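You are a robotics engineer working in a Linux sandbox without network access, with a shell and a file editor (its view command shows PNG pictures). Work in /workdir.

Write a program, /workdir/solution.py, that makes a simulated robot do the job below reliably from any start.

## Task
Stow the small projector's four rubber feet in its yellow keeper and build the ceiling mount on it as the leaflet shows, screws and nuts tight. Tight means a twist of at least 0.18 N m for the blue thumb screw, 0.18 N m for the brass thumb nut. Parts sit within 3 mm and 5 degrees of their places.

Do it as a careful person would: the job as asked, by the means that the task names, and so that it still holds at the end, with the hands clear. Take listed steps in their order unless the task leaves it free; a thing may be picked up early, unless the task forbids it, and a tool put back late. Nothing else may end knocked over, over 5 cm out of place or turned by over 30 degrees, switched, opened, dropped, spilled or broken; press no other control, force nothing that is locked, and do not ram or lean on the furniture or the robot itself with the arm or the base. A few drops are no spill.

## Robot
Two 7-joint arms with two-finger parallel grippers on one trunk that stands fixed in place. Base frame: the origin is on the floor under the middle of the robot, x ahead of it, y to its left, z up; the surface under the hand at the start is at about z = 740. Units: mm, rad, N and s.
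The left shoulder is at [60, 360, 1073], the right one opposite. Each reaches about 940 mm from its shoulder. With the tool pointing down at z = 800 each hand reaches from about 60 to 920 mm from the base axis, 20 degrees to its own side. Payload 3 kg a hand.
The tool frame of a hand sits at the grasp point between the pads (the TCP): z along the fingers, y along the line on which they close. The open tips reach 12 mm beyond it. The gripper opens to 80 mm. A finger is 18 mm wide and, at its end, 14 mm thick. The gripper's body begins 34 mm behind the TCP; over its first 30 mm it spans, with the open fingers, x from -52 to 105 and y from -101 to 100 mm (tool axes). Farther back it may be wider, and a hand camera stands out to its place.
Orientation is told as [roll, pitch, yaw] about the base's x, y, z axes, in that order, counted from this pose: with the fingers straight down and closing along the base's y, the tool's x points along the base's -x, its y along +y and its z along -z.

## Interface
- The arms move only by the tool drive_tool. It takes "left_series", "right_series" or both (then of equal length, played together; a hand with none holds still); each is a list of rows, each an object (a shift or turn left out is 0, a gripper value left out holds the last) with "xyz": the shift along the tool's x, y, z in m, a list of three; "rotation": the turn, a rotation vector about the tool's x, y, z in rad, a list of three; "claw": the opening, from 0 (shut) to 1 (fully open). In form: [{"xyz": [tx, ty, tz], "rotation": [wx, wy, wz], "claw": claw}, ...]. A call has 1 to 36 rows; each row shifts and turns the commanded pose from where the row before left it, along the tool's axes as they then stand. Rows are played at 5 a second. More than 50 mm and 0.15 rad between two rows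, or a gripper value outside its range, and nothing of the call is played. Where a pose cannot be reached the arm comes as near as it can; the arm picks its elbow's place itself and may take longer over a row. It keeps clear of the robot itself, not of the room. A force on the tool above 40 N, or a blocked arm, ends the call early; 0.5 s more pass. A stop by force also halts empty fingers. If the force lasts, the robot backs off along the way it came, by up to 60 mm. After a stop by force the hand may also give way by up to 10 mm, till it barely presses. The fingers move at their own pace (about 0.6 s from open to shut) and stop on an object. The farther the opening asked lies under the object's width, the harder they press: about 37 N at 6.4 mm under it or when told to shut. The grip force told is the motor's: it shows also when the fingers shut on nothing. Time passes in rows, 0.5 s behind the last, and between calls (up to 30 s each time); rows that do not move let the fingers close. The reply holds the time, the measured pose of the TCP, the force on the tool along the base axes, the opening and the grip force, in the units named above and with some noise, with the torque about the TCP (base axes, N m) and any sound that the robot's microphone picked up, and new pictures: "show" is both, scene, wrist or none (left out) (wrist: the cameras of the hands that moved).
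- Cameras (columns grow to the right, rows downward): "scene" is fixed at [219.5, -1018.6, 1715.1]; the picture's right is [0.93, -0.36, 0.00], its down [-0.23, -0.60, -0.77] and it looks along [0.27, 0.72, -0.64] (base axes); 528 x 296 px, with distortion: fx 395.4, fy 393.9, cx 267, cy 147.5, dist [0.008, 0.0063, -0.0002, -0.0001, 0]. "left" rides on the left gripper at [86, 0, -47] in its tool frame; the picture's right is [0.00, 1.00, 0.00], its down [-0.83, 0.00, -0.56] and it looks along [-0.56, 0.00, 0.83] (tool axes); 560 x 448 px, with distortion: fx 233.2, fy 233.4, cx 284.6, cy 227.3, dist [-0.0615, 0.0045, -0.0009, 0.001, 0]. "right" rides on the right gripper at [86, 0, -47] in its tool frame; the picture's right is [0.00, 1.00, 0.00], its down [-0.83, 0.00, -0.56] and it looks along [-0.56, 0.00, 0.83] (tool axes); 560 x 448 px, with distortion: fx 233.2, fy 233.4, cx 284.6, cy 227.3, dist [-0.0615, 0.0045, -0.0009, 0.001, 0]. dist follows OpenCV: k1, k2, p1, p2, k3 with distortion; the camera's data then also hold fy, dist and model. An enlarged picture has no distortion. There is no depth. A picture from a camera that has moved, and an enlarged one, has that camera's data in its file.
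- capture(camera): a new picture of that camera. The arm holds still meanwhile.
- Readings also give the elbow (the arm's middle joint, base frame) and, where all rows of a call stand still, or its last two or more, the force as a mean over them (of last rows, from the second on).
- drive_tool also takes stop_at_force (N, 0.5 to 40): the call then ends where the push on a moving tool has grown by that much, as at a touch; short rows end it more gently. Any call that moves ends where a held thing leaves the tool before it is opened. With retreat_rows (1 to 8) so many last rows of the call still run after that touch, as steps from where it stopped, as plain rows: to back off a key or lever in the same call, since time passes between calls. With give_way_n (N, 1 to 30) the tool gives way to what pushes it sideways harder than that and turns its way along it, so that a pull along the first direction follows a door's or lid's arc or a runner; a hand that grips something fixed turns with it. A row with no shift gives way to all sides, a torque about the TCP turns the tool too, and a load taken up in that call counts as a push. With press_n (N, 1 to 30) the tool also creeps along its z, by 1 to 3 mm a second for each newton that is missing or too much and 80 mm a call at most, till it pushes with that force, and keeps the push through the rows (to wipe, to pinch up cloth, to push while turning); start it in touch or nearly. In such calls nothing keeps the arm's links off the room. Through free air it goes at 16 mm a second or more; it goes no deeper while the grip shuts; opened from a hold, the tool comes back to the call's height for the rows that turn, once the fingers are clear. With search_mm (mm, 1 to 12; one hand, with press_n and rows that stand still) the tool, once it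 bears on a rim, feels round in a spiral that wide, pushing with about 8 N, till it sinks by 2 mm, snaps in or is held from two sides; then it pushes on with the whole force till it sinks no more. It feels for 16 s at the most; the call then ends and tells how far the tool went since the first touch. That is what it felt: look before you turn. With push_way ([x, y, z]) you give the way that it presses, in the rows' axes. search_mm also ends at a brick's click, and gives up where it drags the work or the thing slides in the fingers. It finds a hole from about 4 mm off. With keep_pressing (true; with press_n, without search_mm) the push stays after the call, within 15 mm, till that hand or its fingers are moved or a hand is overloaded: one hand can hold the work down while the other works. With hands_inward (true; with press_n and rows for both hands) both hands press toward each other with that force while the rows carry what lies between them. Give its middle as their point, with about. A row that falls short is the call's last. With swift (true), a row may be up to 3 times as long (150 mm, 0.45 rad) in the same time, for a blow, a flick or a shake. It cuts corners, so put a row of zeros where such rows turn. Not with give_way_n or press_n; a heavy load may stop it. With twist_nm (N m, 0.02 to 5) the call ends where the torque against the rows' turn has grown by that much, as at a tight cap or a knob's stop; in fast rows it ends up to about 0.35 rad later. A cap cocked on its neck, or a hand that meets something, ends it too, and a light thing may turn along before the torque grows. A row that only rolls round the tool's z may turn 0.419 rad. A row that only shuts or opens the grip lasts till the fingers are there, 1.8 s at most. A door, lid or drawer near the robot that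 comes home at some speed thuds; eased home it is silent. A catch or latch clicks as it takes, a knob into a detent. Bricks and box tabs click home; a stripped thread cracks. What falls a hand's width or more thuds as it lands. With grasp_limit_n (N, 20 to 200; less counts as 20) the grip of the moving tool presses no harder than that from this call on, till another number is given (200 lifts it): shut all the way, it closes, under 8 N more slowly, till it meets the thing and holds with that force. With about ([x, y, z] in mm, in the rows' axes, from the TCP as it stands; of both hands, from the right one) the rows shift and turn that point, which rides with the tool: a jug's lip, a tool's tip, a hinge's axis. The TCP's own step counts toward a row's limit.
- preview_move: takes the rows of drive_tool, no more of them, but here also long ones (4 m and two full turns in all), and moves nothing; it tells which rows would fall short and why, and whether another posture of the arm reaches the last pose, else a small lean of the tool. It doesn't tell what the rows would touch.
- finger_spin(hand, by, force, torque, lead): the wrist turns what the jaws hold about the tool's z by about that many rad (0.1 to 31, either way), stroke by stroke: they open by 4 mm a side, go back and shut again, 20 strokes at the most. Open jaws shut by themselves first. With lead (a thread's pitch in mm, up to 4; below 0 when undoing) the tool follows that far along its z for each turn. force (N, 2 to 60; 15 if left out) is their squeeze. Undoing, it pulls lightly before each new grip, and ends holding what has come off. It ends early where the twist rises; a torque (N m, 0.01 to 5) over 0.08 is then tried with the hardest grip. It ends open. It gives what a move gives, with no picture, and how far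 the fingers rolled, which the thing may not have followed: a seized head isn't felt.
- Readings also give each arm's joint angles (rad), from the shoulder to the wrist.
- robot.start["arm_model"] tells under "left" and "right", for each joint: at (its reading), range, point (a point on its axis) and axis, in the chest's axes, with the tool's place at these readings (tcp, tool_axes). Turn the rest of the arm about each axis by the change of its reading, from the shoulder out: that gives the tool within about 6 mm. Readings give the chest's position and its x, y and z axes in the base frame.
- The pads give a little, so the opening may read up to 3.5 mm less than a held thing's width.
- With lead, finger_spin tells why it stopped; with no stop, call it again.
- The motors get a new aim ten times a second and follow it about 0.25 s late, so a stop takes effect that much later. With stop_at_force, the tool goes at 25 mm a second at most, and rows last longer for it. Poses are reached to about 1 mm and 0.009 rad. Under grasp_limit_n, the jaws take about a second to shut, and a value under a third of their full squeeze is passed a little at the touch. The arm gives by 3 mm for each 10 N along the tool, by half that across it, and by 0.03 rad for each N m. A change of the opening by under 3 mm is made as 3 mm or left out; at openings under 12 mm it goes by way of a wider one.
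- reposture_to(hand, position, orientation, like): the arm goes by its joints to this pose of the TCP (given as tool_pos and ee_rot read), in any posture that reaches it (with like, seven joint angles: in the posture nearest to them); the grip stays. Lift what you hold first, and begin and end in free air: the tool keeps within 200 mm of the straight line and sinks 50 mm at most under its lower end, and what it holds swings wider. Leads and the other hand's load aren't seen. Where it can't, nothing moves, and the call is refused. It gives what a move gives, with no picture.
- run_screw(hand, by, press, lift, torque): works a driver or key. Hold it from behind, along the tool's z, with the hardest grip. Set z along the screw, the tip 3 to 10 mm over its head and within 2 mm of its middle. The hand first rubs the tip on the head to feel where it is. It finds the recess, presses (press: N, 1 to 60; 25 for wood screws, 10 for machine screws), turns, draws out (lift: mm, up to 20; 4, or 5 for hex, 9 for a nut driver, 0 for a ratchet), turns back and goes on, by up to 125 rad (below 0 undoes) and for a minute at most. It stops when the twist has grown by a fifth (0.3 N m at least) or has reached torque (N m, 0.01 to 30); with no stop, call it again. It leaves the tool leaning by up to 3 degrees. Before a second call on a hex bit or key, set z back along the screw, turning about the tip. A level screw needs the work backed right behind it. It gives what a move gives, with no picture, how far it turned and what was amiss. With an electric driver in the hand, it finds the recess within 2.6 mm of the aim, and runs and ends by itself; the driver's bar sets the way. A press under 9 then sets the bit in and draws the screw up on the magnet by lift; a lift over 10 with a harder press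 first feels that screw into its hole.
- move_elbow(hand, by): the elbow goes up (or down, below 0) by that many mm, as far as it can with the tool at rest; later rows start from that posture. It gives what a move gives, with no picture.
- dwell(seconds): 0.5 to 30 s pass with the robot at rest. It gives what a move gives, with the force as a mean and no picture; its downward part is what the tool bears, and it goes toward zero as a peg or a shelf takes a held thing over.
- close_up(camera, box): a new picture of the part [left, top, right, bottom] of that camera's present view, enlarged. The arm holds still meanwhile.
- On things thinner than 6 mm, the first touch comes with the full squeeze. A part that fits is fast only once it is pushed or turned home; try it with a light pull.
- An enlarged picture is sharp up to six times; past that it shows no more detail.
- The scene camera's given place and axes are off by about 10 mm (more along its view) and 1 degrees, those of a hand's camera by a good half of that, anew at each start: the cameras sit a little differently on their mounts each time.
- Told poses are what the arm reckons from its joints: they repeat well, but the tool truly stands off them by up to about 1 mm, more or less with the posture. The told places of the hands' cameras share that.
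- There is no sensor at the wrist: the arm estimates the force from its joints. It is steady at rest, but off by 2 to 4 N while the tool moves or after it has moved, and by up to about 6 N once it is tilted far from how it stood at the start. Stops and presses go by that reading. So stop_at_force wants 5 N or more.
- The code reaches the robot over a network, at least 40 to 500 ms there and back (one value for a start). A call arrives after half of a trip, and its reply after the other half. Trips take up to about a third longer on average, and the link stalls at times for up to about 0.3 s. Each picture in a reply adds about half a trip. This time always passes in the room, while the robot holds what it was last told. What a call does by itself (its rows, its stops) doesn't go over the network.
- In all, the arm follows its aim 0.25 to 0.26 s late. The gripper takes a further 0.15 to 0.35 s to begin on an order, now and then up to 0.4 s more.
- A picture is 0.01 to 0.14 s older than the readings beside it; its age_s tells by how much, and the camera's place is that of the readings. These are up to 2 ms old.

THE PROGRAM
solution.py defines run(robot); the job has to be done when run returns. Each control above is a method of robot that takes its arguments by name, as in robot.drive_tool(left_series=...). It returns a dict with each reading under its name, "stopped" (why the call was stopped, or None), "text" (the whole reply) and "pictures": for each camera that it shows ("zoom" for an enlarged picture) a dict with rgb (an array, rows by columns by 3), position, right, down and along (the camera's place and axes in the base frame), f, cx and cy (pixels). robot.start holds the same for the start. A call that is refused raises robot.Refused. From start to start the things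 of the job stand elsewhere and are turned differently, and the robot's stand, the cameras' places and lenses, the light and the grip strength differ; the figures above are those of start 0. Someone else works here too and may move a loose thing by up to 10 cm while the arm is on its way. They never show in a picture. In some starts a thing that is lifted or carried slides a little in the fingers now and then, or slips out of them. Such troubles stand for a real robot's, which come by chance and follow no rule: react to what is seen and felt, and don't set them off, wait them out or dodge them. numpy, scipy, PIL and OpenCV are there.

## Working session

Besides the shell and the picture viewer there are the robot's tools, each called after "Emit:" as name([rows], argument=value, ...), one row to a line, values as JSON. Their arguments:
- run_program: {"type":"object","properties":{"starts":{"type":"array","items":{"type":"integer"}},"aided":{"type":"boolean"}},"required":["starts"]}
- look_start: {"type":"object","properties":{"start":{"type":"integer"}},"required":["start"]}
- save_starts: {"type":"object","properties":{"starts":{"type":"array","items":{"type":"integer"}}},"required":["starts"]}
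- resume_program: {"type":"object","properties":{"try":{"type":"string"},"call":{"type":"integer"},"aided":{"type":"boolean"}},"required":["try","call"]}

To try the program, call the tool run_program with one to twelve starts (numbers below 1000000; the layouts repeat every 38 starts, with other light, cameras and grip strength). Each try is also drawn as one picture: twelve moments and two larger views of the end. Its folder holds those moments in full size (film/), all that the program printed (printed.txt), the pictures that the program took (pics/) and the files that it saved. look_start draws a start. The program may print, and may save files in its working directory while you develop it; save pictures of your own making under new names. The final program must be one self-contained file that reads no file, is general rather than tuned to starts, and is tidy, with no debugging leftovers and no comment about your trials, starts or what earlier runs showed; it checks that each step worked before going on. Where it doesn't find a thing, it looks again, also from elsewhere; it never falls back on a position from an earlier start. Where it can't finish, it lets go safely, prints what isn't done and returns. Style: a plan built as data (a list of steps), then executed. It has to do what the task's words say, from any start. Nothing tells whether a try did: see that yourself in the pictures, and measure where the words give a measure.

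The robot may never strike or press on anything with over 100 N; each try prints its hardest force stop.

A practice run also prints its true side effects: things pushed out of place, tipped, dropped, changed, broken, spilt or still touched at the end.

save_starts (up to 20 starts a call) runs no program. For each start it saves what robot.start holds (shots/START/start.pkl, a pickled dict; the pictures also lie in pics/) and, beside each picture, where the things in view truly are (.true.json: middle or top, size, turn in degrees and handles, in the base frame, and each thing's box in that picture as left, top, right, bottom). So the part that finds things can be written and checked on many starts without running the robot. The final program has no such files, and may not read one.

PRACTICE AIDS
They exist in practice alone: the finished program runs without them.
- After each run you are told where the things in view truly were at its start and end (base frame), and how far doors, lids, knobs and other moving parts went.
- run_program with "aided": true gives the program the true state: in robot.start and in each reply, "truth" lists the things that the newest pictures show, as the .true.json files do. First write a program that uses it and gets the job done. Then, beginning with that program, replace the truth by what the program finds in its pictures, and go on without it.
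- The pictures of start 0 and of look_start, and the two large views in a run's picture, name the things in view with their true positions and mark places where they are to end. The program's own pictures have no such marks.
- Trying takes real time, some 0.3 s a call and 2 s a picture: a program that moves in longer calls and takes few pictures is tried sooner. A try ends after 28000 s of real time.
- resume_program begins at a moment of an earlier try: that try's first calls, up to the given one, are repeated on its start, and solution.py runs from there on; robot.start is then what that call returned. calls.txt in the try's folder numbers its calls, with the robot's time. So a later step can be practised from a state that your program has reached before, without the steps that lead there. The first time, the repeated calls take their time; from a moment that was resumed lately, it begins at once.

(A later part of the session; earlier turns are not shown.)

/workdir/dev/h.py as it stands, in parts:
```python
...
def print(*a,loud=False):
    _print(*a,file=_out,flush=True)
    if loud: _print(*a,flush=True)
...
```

```bash
cd /workdir && cat dev/build.sh && wc -l src/*.py && diff -rq src bak/c14b
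```

```text
#!/bin/bash
cd /workdir; python - "$@" <<'PY'
import sys,glob,ast
s='\n\n\n'.join(open(f).read().strip('\n') for f in sorted(glob.glob('src/*.py'))+['dev/%s.py'%e for e in sys.argv[1:]])+'\n'
ast.parse(s); open('solution.py','w').write(s); print(s.count('\n'),'solution.py')
PY
   327 src/a_geometry.py
   274 src/b_models.py
   248 src/c_vision.py
    99 src/d_arm.py
   175 src/e_hand.py
   130 src/f_scene.py
   234 src/g_search.py
   422 src/h_planner.py
    47 src/i_plan.py
   277 src/j_scout.py
   375 src/k_work.py
    11 src/l_run.py
  2619 total
```

```bash
cd /workdir && bash dev/build.sh && wc -l solution.py && python -m pyflakes solution.py 2>&1 | head; awk 'length>130' solution.py | wc -l; grep -n "print(" solution.py; python -c "import ast;ast.parse(open('solution.py').read())"
```

```text
2627 solution.py
2627 solution.py
python3.13: No module named pyflakes
0
2623:        print(f'Giving up: {trouble}.')
2627:            print('Not done:', step.action.replace('_', ' '), step.seat.name if step.seat else '')
```

```bash
cd /workdir && cat src/i_plan.py src/k_work.py src/l_run.py
```

```text
# -------------------------------------------------------------------------------------------------- plan

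@dataclass(eq=False)
class Seat:
    """The place of one part, in the projector's frame."""
    name: str
    kind: Kind
    pose: np.ndarray
    marks: list  # what the part goes into or onto: each a seat (None for the projector itself) and a point
    depth: float  # how far it goes in
    way: tuple = (0, 0, -1)
    tight: float = 0.0  # the last stretch of the depth, which takes pressing or, with a pitch, turning
    pitch: float = 0.0
    squeeze: float = 200.0  # the grip to turn it with: the jaws slip before the thread comes to harm
    slack: float = 2.0  # how much earlier it may come to a stop
    clamps: 'Seat' = None


Step = namedtuple('Step', 'action seat', defaults=[None])


def build_plan():
    feet = [Seat(f'rubber foot {k + 1} in the keeper', FOOT, shift(x, y, RING_FLOOR), [(None, (x, y, 88))], 5.8,
                 tight=3.0, slack=1.5) for k, (x, y) in enumerate(RINGS)]
    spacers = [Seat(f'spacer {k + 1} in its socket', SPACER, shift(x, y, SOCKET_FLOOR), [(None, (x, y, 94))], 5.0, slack=2.5)
               for k, (x, y) in enumerate(SOCKETS)]
    bores = [(spacer, (x, y, 107.5)) for spacer, (x, y) in zip(spacers, SOCKETS)]
    arms = [Seat(f'arm {k + 1} on its spacers', ARM, half @ shift(STUD_X, 0, ARM_TOP), bores[2 * k:2 * k + 2], 2.5, slack=1.5)
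            for k, half in enumerate(HALVES)]
    screws = [Seat(f'thumb screw {k + 1} in its socket', SCREW, shift(x, y, ARM_TOP), [bores[k]], 21.5, tight=3.2, pitch=0.8,
                   squeeze=27.0, clamps=arms[k // 2]) for k, (x, y) in enumerate(SOCKETS)]
    studs = [(arm, (x, 0, 120)) for arm, x in zip(arms, (STUD_X, -STUD_X))]
    disc = Seat('the disc on the studs', DISC, shift(z=DISC_TOP), studs, 15.5, slack=2.5)
    nuts = [Seat(f'thumb nut {k + 1} on its stud', NUT, shift(*stud[1][:2], DISC_TOP), [stud], 12.5, tight=6.0, pitch=1.0,
                 slack=3.5) for k, stud in enumerate(studs)]
    cheeks = [(disc, (0, y, DISC_TOP + PIN_HEIGHT)) for y in (-CHEEK, CHEEK)]
    post = Seat('the drop post in the clevis', POST, shift(z=DISC_TOP), cheeks, 45.5, slack=2.5)
    pin = Seat('the locking pin through the post', PIN, frame(cheeks[0][1], rotation(X, np.pi / 2)), cheeks, 46.0, (0, 1, 0))
    return ([Step('find_things'), Step('draw_near')]
            + [Step(action, foot) for foot in feet for action in ('place', 'press')]
            + [Step('gather')] + [Step('place', seat) for seat in spacers + arms + screws]
            + [Step(action, screw) for action in ('align', 'run_down', 'tighten') for screw in screws]
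            + [Step('place', seat) for seat in [disc] + nuts]
            + [Step('tighten', nut) for nut in nuts]
            + [Step('place', post), Step('place', pin), Step('inspect')])


# -------------------------------------------------------------------------------------------------- work

TIGHT = 0.18  # N m, for screws and nuts alike
TWIST_NOISE = 0.1  # of one reading
STROKE = 1.25  # how far the wrist rolls at a time to turn them
RAISED = 2.2  # an arm's end that is seen so far above its place lies on the spacer's step
PLAY = 1.2  # what the screws leave the arms until all four are down
PUSH = 10.0  # how far the hand aims beyond the end of a push fit: the arm's give turns that into the force
PATIENCE = 24  # how many moves and searches one step may take


class Worker(Scout):
    """Carries out the steps of a plan: picks, puts, presses and screws, and checks each result."""

    def __init__(self, robot, seats):
        super().__init__(robot)
        self.seats = seats
        self.finished = set()  # the steps without a seat that are done
        self.tries = Counter()
        self.sunk = Counter()  # how far the part in each seat has been screwed down

    def is_done(self, step):
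        if not step.seat:
            return step in self.finished
        thing, far_down = self.scene.anchor(step.seat), self.sunk[step.seat] > step.seat.tight - PLAY
        return bool(thing) and (thing.fast or {'place': True, 'align': thing.aligned, 'run_down': far_down}.get(step.action))

    def execute(self, plan):
        """Work on the first step that is not done, thinking it over after each setback, until none is left."""
        lost, trouble = None, 'there is no headway'
        while step := next((step for step in plan if not self.is_done(step)), None):
            if not self.tries[step]:
                self.planner.shunned.clear()
            elif self.tries[step] >= PATIENCE:
                raise Setback(trouble)
            self.tries[step] += 1
            try:
                if lost:
                    self.refind(lost)
                    lost = None
                elif getattr(self, step.action)(step):
                    self.finished.add(step)
            except Setback as setback:
                lost, trouble = self.dropped() or setback.thing, str(setback)

    @property
    def held(self):
        return [hand.load for hand in self.hands if hand.load]

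    def dropped(self):
        """The thing that has left the jaws unasked, if one has."""
        for hand in self.hands:
            if hand.load:
                hand.call('dwell', seconds=1.0)
                if hand.empty:
                    thing, hand.load = hand.load, None
                    return thing

    def withdraw(self):
        """Put down what is held and take both hands out of the way."""
        for _ in range(3):
            with suppress(Setback):
                self.dropped()
                if self.held:
                    self.perform(self.planner.choose(self.held, None))
            for hand in self.hands:
                with suppress(Setback):
                    self.follow_path(hand, hand.home)
            if not self.held:
                break

    # the actions of the plan; those without a seat tell when they have finished

    def find_things(self, step):
        self.survey(stray=40 * (self.tries[step] > 1))
        return True

    def draw_near(self, step):
        """Drag the projector if some of the work on it would be out of reach."""
        stretch = self.planner.stretch
        enough = max(stretch(self.scene.projector.pose) - 20, EASY_REACH + 12)
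        if self.held:
            return self.perform(self.planner.choose(self.held, None))
        if stretch(self.scene.projector.pose) < EASY_REACH + 20 or self.tries[step] > PATIENCE / 2:
            return True
        try:
            move = self.planner.drag(lambda pose: stretch(pose) < enough)
        except Blocked:
            return True
        self.perform(move)

    def gather(self, step):
        """Fetch the parts that the assembly would put out of reach later on."""
        scene = self.scene
        later = sum((seat.kind.shape.solids.moved(scene.projector.pose @ seat.pose) for seat in self.seats
                     if seat.kind not in (POST, PIN)), scene.solids(*scene.loose()))
        for thing in scene.loose():
            thing.remote = thing.remote or not (thing in scene.riders() or self.planner.can_grip(thing, later))
        parts = self.held or [thing for thing in scene.loose() if thing.remote]
        if not parts or self.tries[step] > PATIENCE / 2:
            return True
        try:
            move = self.planner.set_aside(parts, Solids(), far=not self.held)
        except Blocked:
            return True
        self.perform(move)

    def place(self, step):
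        """Take a part one leg of its way to a seat, or make room for that."""
        scene, seat = self.scene, step.seat
        if not scene.loose(seat.kind):
            self.search(seat.kind)
        intruders = [thing for thing in scene.intruders(seat) if thing not in self.held]
        parts = self.held or intruders or scene.loose(seat.kind)
        if not parts:
            self.tries[step] += PATIENCE // 3
            raise Setback(f'no {seat.kind.name} is to be found')
        if not self.held and parts[0].kind is seat.kind and scene.sits(parts[0], seat):
            self.confirm(parts[0], seat)
        elif parts[0].kind is not seat.kind or len(intruders + self.held) > 1 or any(hand.askew for hand in self.hands):
            self.perform(self.planner.set_aside(parts, Solids()))
        else:
            try:
                move = self.planner.choose(parts, seat)
            except Blocked:
                move = self.way_out(parts, lambda thing: self.planner.choose([thing], seat))
            self.perform(move, seat)

    def press(self, step):
        self.work_on(step, self.planner.along_axis, self.press_home)

    def align(self, step):
        self.work_on(step, self.planner.across_leg, self.bed_arm)

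    def run_down(self, step):
        self.work_on(step, self.planner.along_axis, partial(self.screw_down, lightly=True))

    def tighten(self, step):
        self.work_on(step, self.planner.along_axis, self.screw_down)

    def inspect(self, _):
        """Look the assembly over from all round, for the parts that nothing holds down."""
        scene = self.scene
        views = self.circle_round(apply(scene.projector.pose, [0, -30, 120]), 110, (280,), 5)
        if not self.refit(scene.projector, views, 4.0, LEVEL):
            raise Lost(scene.projector)
        for thing in scene.all(FOOT) + scene.all(POST) + scene.all(PIN):
            before = thing.middle
            if self.refit(thing, views, 5.0, LYING) is False or np.linalg.norm(thing.middle - before) > 4.5:
                if thing.kind is POST:  # it cannot go back in past the pin
                    scene.all(PIN)[0].seat = None
                raise Lost(thing, 'has left its place')
        return True

    # picking and putting

    def way_out(self, things, need):
        """A move that may end a blockage; where there is none, a loose thing is looked at anew."""
        if self.held:
            return self.planner.choose(self.held, None)
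        try:
            return self.planner.make_room(things, need)
        except Blocked:
            if things[0].seat:
                raise
            raise Lost(things[0], 'cannot be got at') from None

    def perform(self, move, seat=None):
        """Carry out a pull, or a transfer to a stop or into a seat."""
        if isinstance(move, Pull):
            with self.planner.trying(move.poses[0] @ move.grip.tool):
                return self.pull(move)
        if not move.hand.load:
            with self.planner.trying(move.source @ move.grip.tool):
                self.pick(move)
        with self.planner.trying(move.site.pose @ move.grip.tool):
            self.travel(move.hand, self.planner.outlook(move, move.hand.hold))
            if move.final:
                self.install(move, seat)
            else:
                self.put_down(move)

    def hover_over(self, hand, pose, grip):
        self.travel(hand, self.planner.hover(hand, pose @ grip.tool))
        hand.grip = grip
        hand.jaws(grip.opening)

    def close_in(self, hand, tool, thing):
        """Bring the open jaws straight on to a tool pose round a thing."""
        lowest = (carried(tool[None], finger_balls(hand.gap))[0] @ [0, 0, 1, -1]).min()
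        tool = shift(z=max(0, self.scene.table + 1.2 - lowest)) @ tool
        self.planner.require_room(hand, tool, thing)
        stopped = hand.move(tool @ shift(z=-26), step=8, stop_at_force=11) or hand.move(tool, step=5, stop_at_force=7)
        if stopped and apart(hand.pose, tool)[0] > 2.5:
            hand.move(tool @ shift(z=-HOVER))
            raise Lost(thing, 'or something else was in the way of the fingers')

    def grasp(self, hand, pose, thing):
        self.close_in(hand, pose @ hand.grip.tool, thing)
        hand.jaws(0)
        if not hand.fits:
            self.release(hand)
            raise Lost(thing, 'was not between the jaws as planned')

    def release(self, hand):
        hand.load = None
        hand.jaws(max(hand.grip.opening, hand.gap + 6))
        self.back_off(hand)

    def back_off(self, hand):
        hand.move(hand.pose @ shift(z=-HOVER), step=18, rest=1)

    def pick(self, transfer):
        thing, hand, grip = transfer[:3]
        thing.pose = transfer.source
        self.hover_over(hand, thing.pose, grip)
        self.sight(hand, thing, 7.0)
        self.grasp(hand, thing.pose, thing)
        start = hand.pose
        hand.load, hand.hold = thing, inverse(start) @ thing.pose
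        hand.hold[1, 3] = inverse(grip.tool)[1, 3]
        thing.remote = thing.aligned = thing.fast = False
        if hand.move(frame(self.planner.lift(thing)) @ start, step=5, rest=1, stop_at_force=32 if thing.kind is FOOT else 14):
            hand.call('dwell', seconds=1.0)
            if not hand.empty:
                hand.move(start, step=3, stop_at_force=25)
                self.release(hand)
            raise Lost(thing, 'could not be lifted')
        self.measure_hold(hand)

    def lower(self, hand, site):
        """Take the load along the site's way until it touches or is a little beyond; tells whether it has touched."""
        def tool(height):
            return frame(-height * site.way) @ site.pose @ inverse(hand.hold)

        stopped = hand.move(tool(site.depth + 8), tool(site.depth + 3), step=8, stop_at_force=11)
        if stopped:
            raise Setback(f'the {hand.side} arm was stopped: {stopped}')
        return hand.move(tool(-2.0), step=2.0, stop_at_force=7)

    def put_down(self, transfer):
        thing, hand = transfer[:2]
        spot, projector = transfer.site.pose[:3, 3], self.scene.projector
        if spot[2] > self.scene.table + DECK - 5 and self.refit(projector, [hand.look(spot, 150)], 4.0, LEVEL) is False:
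            raise Lost(projector)
        self.measure_hold(hand)
        self.lower(hand, transfer.site)
        self.release(hand)
        self.sight(hand, thing, 16.0)

    def install(self, transfer, seat):
        """Put the load into its seat, as far as it goes without turning or hard pressing."""
        thing, hand = transfer[:2]
        variant = inverse(self.scene.site(seat).pose) @ transfer.site.pose
        site = self.measure_site(hand, seat)
        site = site._replace(pose=frame(-seat.tight * site.way) @ site.pose @ variant, depth=seat.depth - seat.tight)
        self.measure_hold(hand)
        if hand.askew:
            raise Setback(f'the {thing.kind.name} has twisted in the jaws')
        self.planner.require_room(hand, site.pose @ inverse(hand.hold), thing)

        def left():
            return (site.pose[:3, 3] - thing.pose[:3, 3]) @ site.way

        try:
            if self.lower(hand, site) and left() > seat.slack and not hand.empty:
                hand.press(site.way, 10, search_mm=3)
            if left() > seat.slack:
                raise Setback(f'the {thing.kind.name} did not go in')
        except Setback:
            hand.move(frame(min(left() - site.depth - 12, 0) * site.way) @ hand.pose, step=6)
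            self.measure_hold(hand)
            raise
        self.release(hand)
        self.sunk[seat] = 0.0
        self.measure_seated(hand, thing, seat)

    def pull(self, pull):
        """Drag the projector by one of its sockets."""
        hand, grip, poses = pull
        projector = self.scene.projector
        self.hover_over(hand, projector.pose, grip)
        self.measure_projector(hand, [apply(projector.pose, grip.tool[:3, 3])])
        self.grasp(hand, projector.pose, projector)
        hold = inverse(poses[0]) @ hand.pose
        hand.drag([pose @ hold for pose in poses[1:]])
        self.scene.place(projector, poses[-1] @ inverse(poses[0]) @ projector.pose)
        self.release(hand)
        self.locate_projector()

    # fastening

    def work_on(self, step, access, means):
        """Work on a seated part by some means, or make room for that."""
        thing = self.scene.anchor(step.seat)
        try:
            hand, grip, pose = access(thing)
        except Blocked:
            return self.perform(self.way_out([thing], access))
        with self.planner.trying(pose @ grip.tool):
            means(hand, grip, pose, thing)

    def press_home(self, hand, grip, pose, thing):
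        """Press on a part's top with the shut fingertips, and feel whether it has gone all the way down."""
        if hand.pose[2, 2] > -0.999 or np.linalg.norm((hand.pose - pose)[:2, 3]) > 10 or self.planner.shunned:
            self.hover_over(hand, pose, grip)
            self.measure_seated(hand, thing, thing.seat)
        site = self.scene.site(thing.seat).pose
        home = frame(apply(site, [0, 0, 2 * thing.kind.middle[2] + TIP]), hand.pose[:3, :3])
        hand.jaws(0)
        hand.move(home @ shift(z=-9), step=20)
        way = 0.15 * unit((hand.arm.shoulder - home[:3, 3]) * [1, 1, 0]) - Z  # under load the arm strays outward
        stopped = hand.steer([frame((PUSH + 1.5 * min(len(self.planner.shunned), 3)) * way) @ home], step=1.5, rest=2)
        thing.fast = not stopped and hand.reading('ft_force')[2] > 8 and -3 < (hand.pose - home)[2, 3] < 1.6
        hand.steer([home @ shift(z=-HOVER)], step=15, rest=1)
        hand.jaws(grip.opening)
        self.measure_seated(hand, thing, thing.seat)
        if not thing.fast:
            raise Setback(f'the {thing.kind.name} does not go home')

    def bed_arm(self, hand, grip, pose, screw):
        """Where an arm's end has ridden up on the spacer's step, rub it round and down by its leg so that it drops back."""
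        arm = self.scene.anchor(screw.seat.clamps)
        self.hover_over(hand, pose, grip)
        if self.rise_under(hand, arm, screw) > RAISED or self.planner.shunned:
            self.grasp(hand, self.scene.projector.pose @ arm.seat.pose, arm)
            spiral = [rotation(Z, k * np.pi / 5) @ [min(k / 4, 2.8, (32 - k) / 4), 0, -3.5] for k in range(33)]
            hand.steer(frame(spiral) @ hand.pose, rest=2)
            self.release(hand)
            if self.rise_under(hand, arm, screw) > RAISED and len(self.planner.shunned) < 3:
                raise Setback('the mount arm does not lie flat on its spacer')
        screw.aligned = True

    def screw_down(self, hand, grip, pose, thing, lightly=False):
        """Turn a part stroke by stroke: lightly until some play is left, else until the jaws slip at a twist that is tight."""
        seat, grip = thing.seat, grip._replace(tool=grip.tool @ turn(Z, -STROKE / 2))
        self.hover_over(hand, pose, grip)
        self.measure_seated(hand, thing, seat)
        self.close_in(hand, frame(thing.pose[:3, 3], pose[:3, :3]) @ grip.tool, thing)
        lead, wanted = seat.pitch * STROKE / (2 * np.pi), 0 if lightly else TIGHT
        rising, idle, slow = False, [], []
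        try:
            hand.jaws(grip.opening, grasp_limit_n=20 if lightly else seat.squeeze)
            for depth in np.arange(self.sunk[seat] + lead, max(self.sunk[seat], seat.tight) + 16 * lead, lead):
                count = 7 if rising or depth > seat.tight else 1  # the twist peaks at the rim's lobes, so it is read often
                twists = [hand.roll(thing, STROKE / count, True, lead * (depth < seat.tight) / count) for _ in range(count)]
                idle.append(hand.roll(thing, -STROKE, False))
                rising, slow = np.mean(twists) - np.mean(idle + [0]) > TIGHT / 2, slow[-7:] + [twists] if count > 1 else []
                if not rising:
                    self.sunk[seat] = min(depth, self.sunk[seat] + 3 * lead)
                    if lightly and self.sunk[seat] > seat.tight - PLAY:
                        return
                elif len(slow) > 2 and np.mean(slow, 0).max() - np.mean(idle) > wanted + 1.5 * TWIST_NOISE / np.sqrt(len(slow)):
                    break
            else:
                raise Setback(f'the {thing.kind.name} does not get tight')
            thing.fast = not lightly and self.sunk[seat] > seat.tight - 1.5
            if not thing.fast:
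                self.unscrew(hand, thing)
                raise Setback(f'the {thing.kind.name} jammed')
        finally:
            hand.jaws(grip.opening, grasp_limit_n=200)
            self.back_off(hand)
        self.measure_seated(hand, thing, seat)

    def unscrew(self, hand, thing):
        """Undo a jammed part with the hardest grip; what it clamps then has to be bedded anew at both ends."""
        seat = thing.seat
        hand.jaws(hand.grip.opening, grasp_limit_n=200)
        for angle in (STROKE, -STROKE) * (6 + int(self.sunk[seat] / seat.pitch * 2 * np.pi / STROKE)):
            hand.roll(thing, angle, shut=angle < 0)
        self.sunk[seat] = 0.0
        for other in self.scene.all(thing.kind):
            if other.seat and other.seat.clamps is seat.clamps:
                other.aligned = False
def run(robot):
    plan = build_plan()
    worker = Worker(robot, [step.seat for step in plan if step.action == 'place'])
    try:
        worker.execute(plan)
    except Exception as trouble:  # whatever it is, the hands still have to let go and get clear
        print(f'Giving up: {trouble}.')
    worker.withdraw()
    for step in plan:
        if not worker.is_done(step):
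            print('Not done:', step.action.replace('_', ' '), step.seat.name if step.seat else '')
```

```bash
cd /workdir && cat > dev/unused.py <<'EOF'
import ast,re,collections
s=open('/workdir/solution.py').read(); t=ast.parse(s)
words=collections.Counter(re.findall(r'[A-Za-z_]\w*',s))
for n in ast.walk(t):
    if isinstance(n,(ast.FunctionDef,ast.ClassDef)) and words[n.name]<2 and not n.name.startswith('__'): print('unused def',n.name)
for n in t.body:
    if isinstance(n,ast.Assign):
        for x in ast.walk(n):
            if isinstance(x,ast.Name) and isinstance(x.ctx,ast.Store) and words[x.id]<2: print('unused const',x.id)
    if isinstance(n,(ast.Import,ast.ImportFrom)):
        for a in n.names:
            if words[(a.asname or a.name).split('.')[0]]<2: print('unused import',a.name)
for f in ast.walk(t):
    if isinstance(f,ast.FunctionDef):
        st={x.id for x in ast.walk(f) if isinstance(x,ast.Name) and isinstance(x.ctx,ast.Store)}|{a.arg for a in f.args.args}
        ld={x.id for x in ast.walk(f) if isinstance(x,ast.Name) and isinstance(x.ctx,ast.Load)}
        u=st-ld-{'_','self'}
        if u: print(f.name,u)
EOF
python dev/unused.py; grep -n -i -E "\b(start [0-9]|trial|debug|todo|earlier run|tried)\b" solution.py | head; cat dev/h.py
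```

```text
unused def run
1313:            tried = np.repeat(poses, 50, 0)
1314:            axes = Rotation.from_rotvec(jogs[:, 3:]).as_matrix() @ tried[:, :3, :3]
1315:            tried = frame(tried[:, :3, 3] + (tried[:, :3, :3] - axes) @ centre + jogs[:, :3], axes)
1316:            found = self.score(kind, tried).reshape(-1, 50)
1318:            poses[better] = tried[found.argmax(1) + 50 * np.arange(len(poses))][better]
SEATS=lambda plan:[s.seat for s in plan if s.action=='place']
import pickle,time,os,glob,traceback,sys
np.set_printoptions(precision=2,suppress=True,linewidth=170)
LOG=dict(n=0,calls=0,f=0,s=0); EVENTS=[]; WK=[]
KINDS={k.name:k for k in list(globals().values()) if isinstance(k,Kind)}
_print=print; _out=open('log.txt','w')
def print(*a,loud=False):
    _print(*a,file=_out,flush=True)
    if loud: _print(*a,flush=True)
def slim(v): return dict(jpg=cv2.imencode('.jpg',v.rgb,[1,95,cv2.IMWRITE_JPEG_SAMPLING_FACTOR,cv2.IMWRITE_JPEG_SAMPLING_FACTOR_444])[1],f=v.focal,cx=v.centre[0],cy=v.centre[1],pose=v.pose,hand=(v.hand.poses,v.hand.sizes),wood=v.wood)
_refit=Scout.refit; _fit=fit; LAST=[]
def fit(*a,**k):
    r=_fit(*a,**k); LAST.append(r); del LAST[:-50]; return r
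def refit(self,thing,views,*a,**k):
    old=thing.pose; del LAST[:]; ok=_refit(self,thing,views,*a,**k); LOG['n']+=1; P=thing.kind is PROJECTOR; b=self.scene.solids(thing,*[t for t in self.scene.things if t.seat and P])
    best=max(LAST,key=evidence) if LAST else Fit(old,0,0,0); d=apply(best.pose,thing.kind.middle)-apply(old,thing.kind.middle); who=sys._getframe(1).f_code.co_name
    print('  fit#%d %s %s %s sup %s n %d d'%(LOG['n'],who,thing.kind.name,{True:'ok',False:'FAIL',None:'UNCLEAR'}[ok],'/'.join(dict.fromkeys('%.2f'%f.support for f in (LAST[0],best))),best.count),d,'rot %.1f'%np.degrees(twist_between(thing.kind,old,best.pose)))
    os.makedirs('fits',exist_ok=True)
    pickle.dump(dict(parts=[(t.kind.name,inverse(thing.pose)@t.pose) for t in self.scene.things if t.seat and P],kind=thing.kind.name,old=old,new=best.pose,views=[slim(v) for v in views if v][:6],blockers=(b.poses,b.sizes),a=a,k=k,who=who,ok=ok),open('fits/%d.pkl'%LOG['n'],'wb'))
    return ok
Scout.refit=refit
def dump(sc): return dict(clutter=(sc.clutter.poses,sc.clutter.sizes),table=sc.table,free=sc.free,outline=sc.outline,things=[(t.kind.name,t.pose,t.seat and t.seat.name,t.fast+2*t.aligned) for t in sc.things])
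_find=find; SEEN={}
def find(kind,count,views,scene,region,random):
    t=time.process_time(); r=_find(kind,count,views,scene,region,random); LOG['f']+=1; os.makedirs('finds',exist_ok=True)
    if SEEN.get('v') is not views[0]: SEEN.update(v=views[0],n=LOG['f']); pickle.dump([slim(v) for v in views],open('finds/v%d.pkl'%LOG['f'],'wb'))
    pickle.dump(dict(kind=kind.name,count=count,views=SEEN['n'],scene=dump(scene),region=region,found=[(m,t.pose) for m,t in r]),open('finds/%d.pkl'%LOG['f'],'wb'))
    print('  find#%d %s x%d %dv %.0fs'%(LOG['f'],kind.name,count,len(views),time.process_time()-t),' '.join('%.2f(%d,%d,%d %d°)'%(m,*t.middle,np.degrees(np.arccos(np.clip(t.pose[2,2],-1,1)))) for m,t in r[:count+1])); return r
_cal=calibrate
def calibrate(*a):
    r=_cal(*a); print('  calibrated',len(a[2]),r[2],to_twist(r[0])*[1,1,1,57,57,57],r[1][:3,3],'%.2f'%np.degrees(heading(r[1]))); return r
_call=Hand.call
def call(self,control,**a):
    try: r=_call(self,control,**a); LOG['calls']+=1
    except Setback as e:
        print('   REFUSED after %d'%LOG['calls'],e,self.side,self.joints,'->',np.array(a.get('like',0))); raise
    if r.get('stopped') and 'as much as was asked' not in r['stopped'] and control!='finger_spin': print('   [%d %s STOP: %s]'%(LOG['calls'],control,r['stopped'][:200]),self.reading('ft_force'))
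    T=[l for l in r['text'].split('\n') if not l.startswith(('left_','right_','chest','t:','stopped','stops so far'))]
    if control=='finger_spin': print('   spin[%d] %.1f rad z %.2f'%(LOG['calls'],r['fingers rolled'],self.pose[2,3]),self.reading('ft_force'),r['stopped'],' | '.join(l for l in T if not l.startswith(('fingers','strokes'))))
    elif 'search_mm' in a or 'ound' in ' '.join(T): print('   TEXT[%d]'%LOG['calls'],' | '.join(T)[:400])
    elif 'press_n' in a: print('   pressed z %.2f'%self.pose[2,3],self.reading('ft_force'))
    return r
Hand.call=call
def snapshot(w): return dict(readings={k:v for k,v in w.hands[0].readings.items() if k!='pictures'},mounts=[x.mount for x in w.hands],**dump(w.scene),shunned=list(w.planner.shunned),
    loads=[h.load and h.load in w.scene.things and (w.scene.things.index(h.load),tuple(h.grip),h.hold) for h in w.hands])
_dropped=Worker.dropped
def dropped(self):
    e=sys.exc_info()[1]
    if e:
        LOG['s']+=1; pickle.dump(snapshot(self),open('sb%d.pkl'%LOG['s'],'wb')); where=[f.name for f in traceback.extract_tb(e.__traceback__) if f.name not in('execute','perform','wrapped','trying','work_on')]
        print(' SETBACK sb%d call %d: %s'%(LOG['s'],LOG['calls'],e),'@','>'.join(where)); EVENTS.append('%d:%s'%(LOG.get('k',0),str(e).replace('the ','')[:60]))
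    return _dropped(self)
Worker.dropped=dropped
def wrap_method(cls,name,before=None,after=None):
    f=getattr(cls,name)
    def wrapped(self,*a,**k):
        if before: before(self,*a,**k)
        r=f(self,*a,**k)
        if after: after(self,r,*a,**k)
        return r
    setattr(cls,name,wrapped)
lean=lambda p:int(np.degrees(np.arccos(np.clip(-p[2,2],-1,1))))
def b_perform(w,m,seat=None):
    if isinstance(m,Pull): print(' PULL',m.hand.side,m.poses[0][:3,3],'->',m.poses[-1][:3,3],'%.0f deg'%np.degrees(apart(m.poses[0],m.poses[-1])[1]),'cpu %.0f'%time.process_time()); EVENTS.append('pull')
    else: print(' transfer',m.thing.kind.name,m.hand.side,m.thing.middle.round(),'->',m.site.pose[:3,3].round(),'final' if m.final else 'STOP','lean',[lean(p@m.grip.tool) for p in (m.source,m.site.pose)],'w',m.grip.width,'SPARE'*m.grip.spare,'cpu %.0f'%time.process_time())
wrap_method(Worker,'perform',b_perform)
wrap_method(Worker,'grasp',None,lambda w,r,h,g,t:print('   gap',h.gap,'grip',h.reading('grip_force')))
wrap_method(Worker,'lower',None,lambda w,r,h,s:print('   lowered','touch' if r else 'NO TOUCH',(h.load.pose[:3,3]-s.pose[:3,3]),h.reading('ft_force')))
wrap_method(Scout,'locate_projector',None,lambda w,r:print('   projector moved by %.1f'%r))
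def a_steer(h,r,poses,step=40,rest=0,**k):
    if step==1.5: print('   pushed',h.side,'dz %.2f'%((h.pose-poses[0])[2,3]-PUSH-1.5*min(len(WK[0].planner.shunned),3)),'xy',(h.pose-poses[0])[:2,3],'z %.1f'%h.pose[2,3],h.reading('ft_force'),h.joints)
wrap_method(Hand,'steer',None,a_steer)
TW=[]
SUB=[]
def a_stroke(h,r,thing,angle,shut,feed=0):
    if shut: SUB.append(r)
    elif SUB: TW.append('%s%d/%d'%('*'*(len(SUB)>1),100*np.mean(SUB),100*r)); del SUB[:]
wrap_method(Hand,'roll',None,a_stroke)
wrap_method(Scout,'rise_under',None,lambda w,r,*a:print('   arm rise %.2f'%r))
def a_back(w,h):
    if TW: print('   strokes',len(TW),*TW,h.reading('ft_force')); del TW[:]
wrap_method(Worker,'back_off',a_back)
_sits=Scene.sits
def sits(sc,t,seat):
    r=_sits(sc,t,seat); s=sc.site(seat); off=t.middle-apply(s.pose,t.kind.middle); m='   sits %s out %.2f aside %.2f angle %.1f'%(bool(r),-off@s.way,np.linalg.norm(np.cross(off,s.way)),np.degrees(twist_between(t.kind,t.pose,s.pose)))
    if m!=LOG.get('m'): print(m)
    LOG['m']=m; return r
Scene.sits=sits
def save(w,k):
    h=w.hands[0]; h.call('dwell',seconds=0.5);
    st=dict(k=k,log=dict(LOG),model=h.readings['arm_model'],**snapshot(w)); st['log']['pics']={s:p for s,p in LOG['pics'].items() if s!='scene'}
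    pickle.dump(st,open('ck%d.pkl'%k,'wb'))
    print('== checkpoint step',k,'call',LOG['calls'],'t',h.readings['t'],'cpu %.0f'%time.process_time())
def rebuild(w,st,plan):
    sc=w.scene; sc.table,sc.free,sc.outline=st['table'],st['free'],st['outline']; sc.things=[]; sc.clutter=Solids(*st.get("clutter",()))
    for n,p,s,f in st['things']:
        t=Thing(KINDS[n],p); t.seat=next((x.seat for x in plan if x.seat and x.seat.name==s),None); t.fast=bool(f&1); t.aligned=f>1; sc.things.append(t)
    for x,m in zip(w.hands,st['mounts']): x.mount=m
def restore(robot,plan):
    if robot.start['t']<1: LOG['pics']=robot.start['pictures']; return Worker(robot,SEATS(plan))
    st=pickle.load(open(open('/workdir/dev/from.txt').read().strip(),'rb')); LOG.update(st['log']); robot.start['arm_model']=st['model']; robot.start['pictures']=LOG['pics']; w=Worker(robot,SEATS(plan))
    rebuild(w,st,plan); w.finished={s for s in plan[:st['k']] if not s.seat}; w.sunk.update({x.seat:x.seat.tight for x in w.scene.things if x.fast}); return w
LASTSTEP=99; HOOK=None; MAXTRIES=12; MAXEVENTS=16
class Enough(Exception): pass
def run(robot):
    plan=build_plan(); w=restore(robot,plan); WK.append(w)
    def b_step(w,step):
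        k=plan.index(step)
        if k!=LOG.get('k'):
            LOG['k']=k
            if k and not w.held and not os.path.exists('ck%d.pkl'%k): save(w,k)
            if k>=LASTSTEP: raise Enough()
            print('STEP',k,step.action,step.seat.name if step.seat else '')
        if HOOK: HOOK(w,k,plan)
        if w.tries[step]>MAXTRIES or len(EVENTS)>MAXEVENTS: raise Enough()
    LOG.pop('k',None)
    for a in {s.action for s in plan}: wrap_method(Worker,a,b_step)
    try:
        try: w.execute(plan); end='DONE'
        except Setback as e: end='GAVE UP at %d: %s'%(LOG['k'],e)
        except Enough: end='ENOUGH at %s'%LOG['k']
        w.withdraw()
    except Exception as e: end='CRASH at %s %r'%(LOG.get('k'),e); print(traceback.format_exc())
    print(end,'t %.0f cpu %.0f'%(w.hands[0].readings['t'],time.process_time()),'|',' | '.join(EVENTS[:8]),'(%d events)'%len(EVENTS),loud=True)
```

```bash
cd /workdir && bash dev/build.sh h
```

```text
2753 solution.py
```

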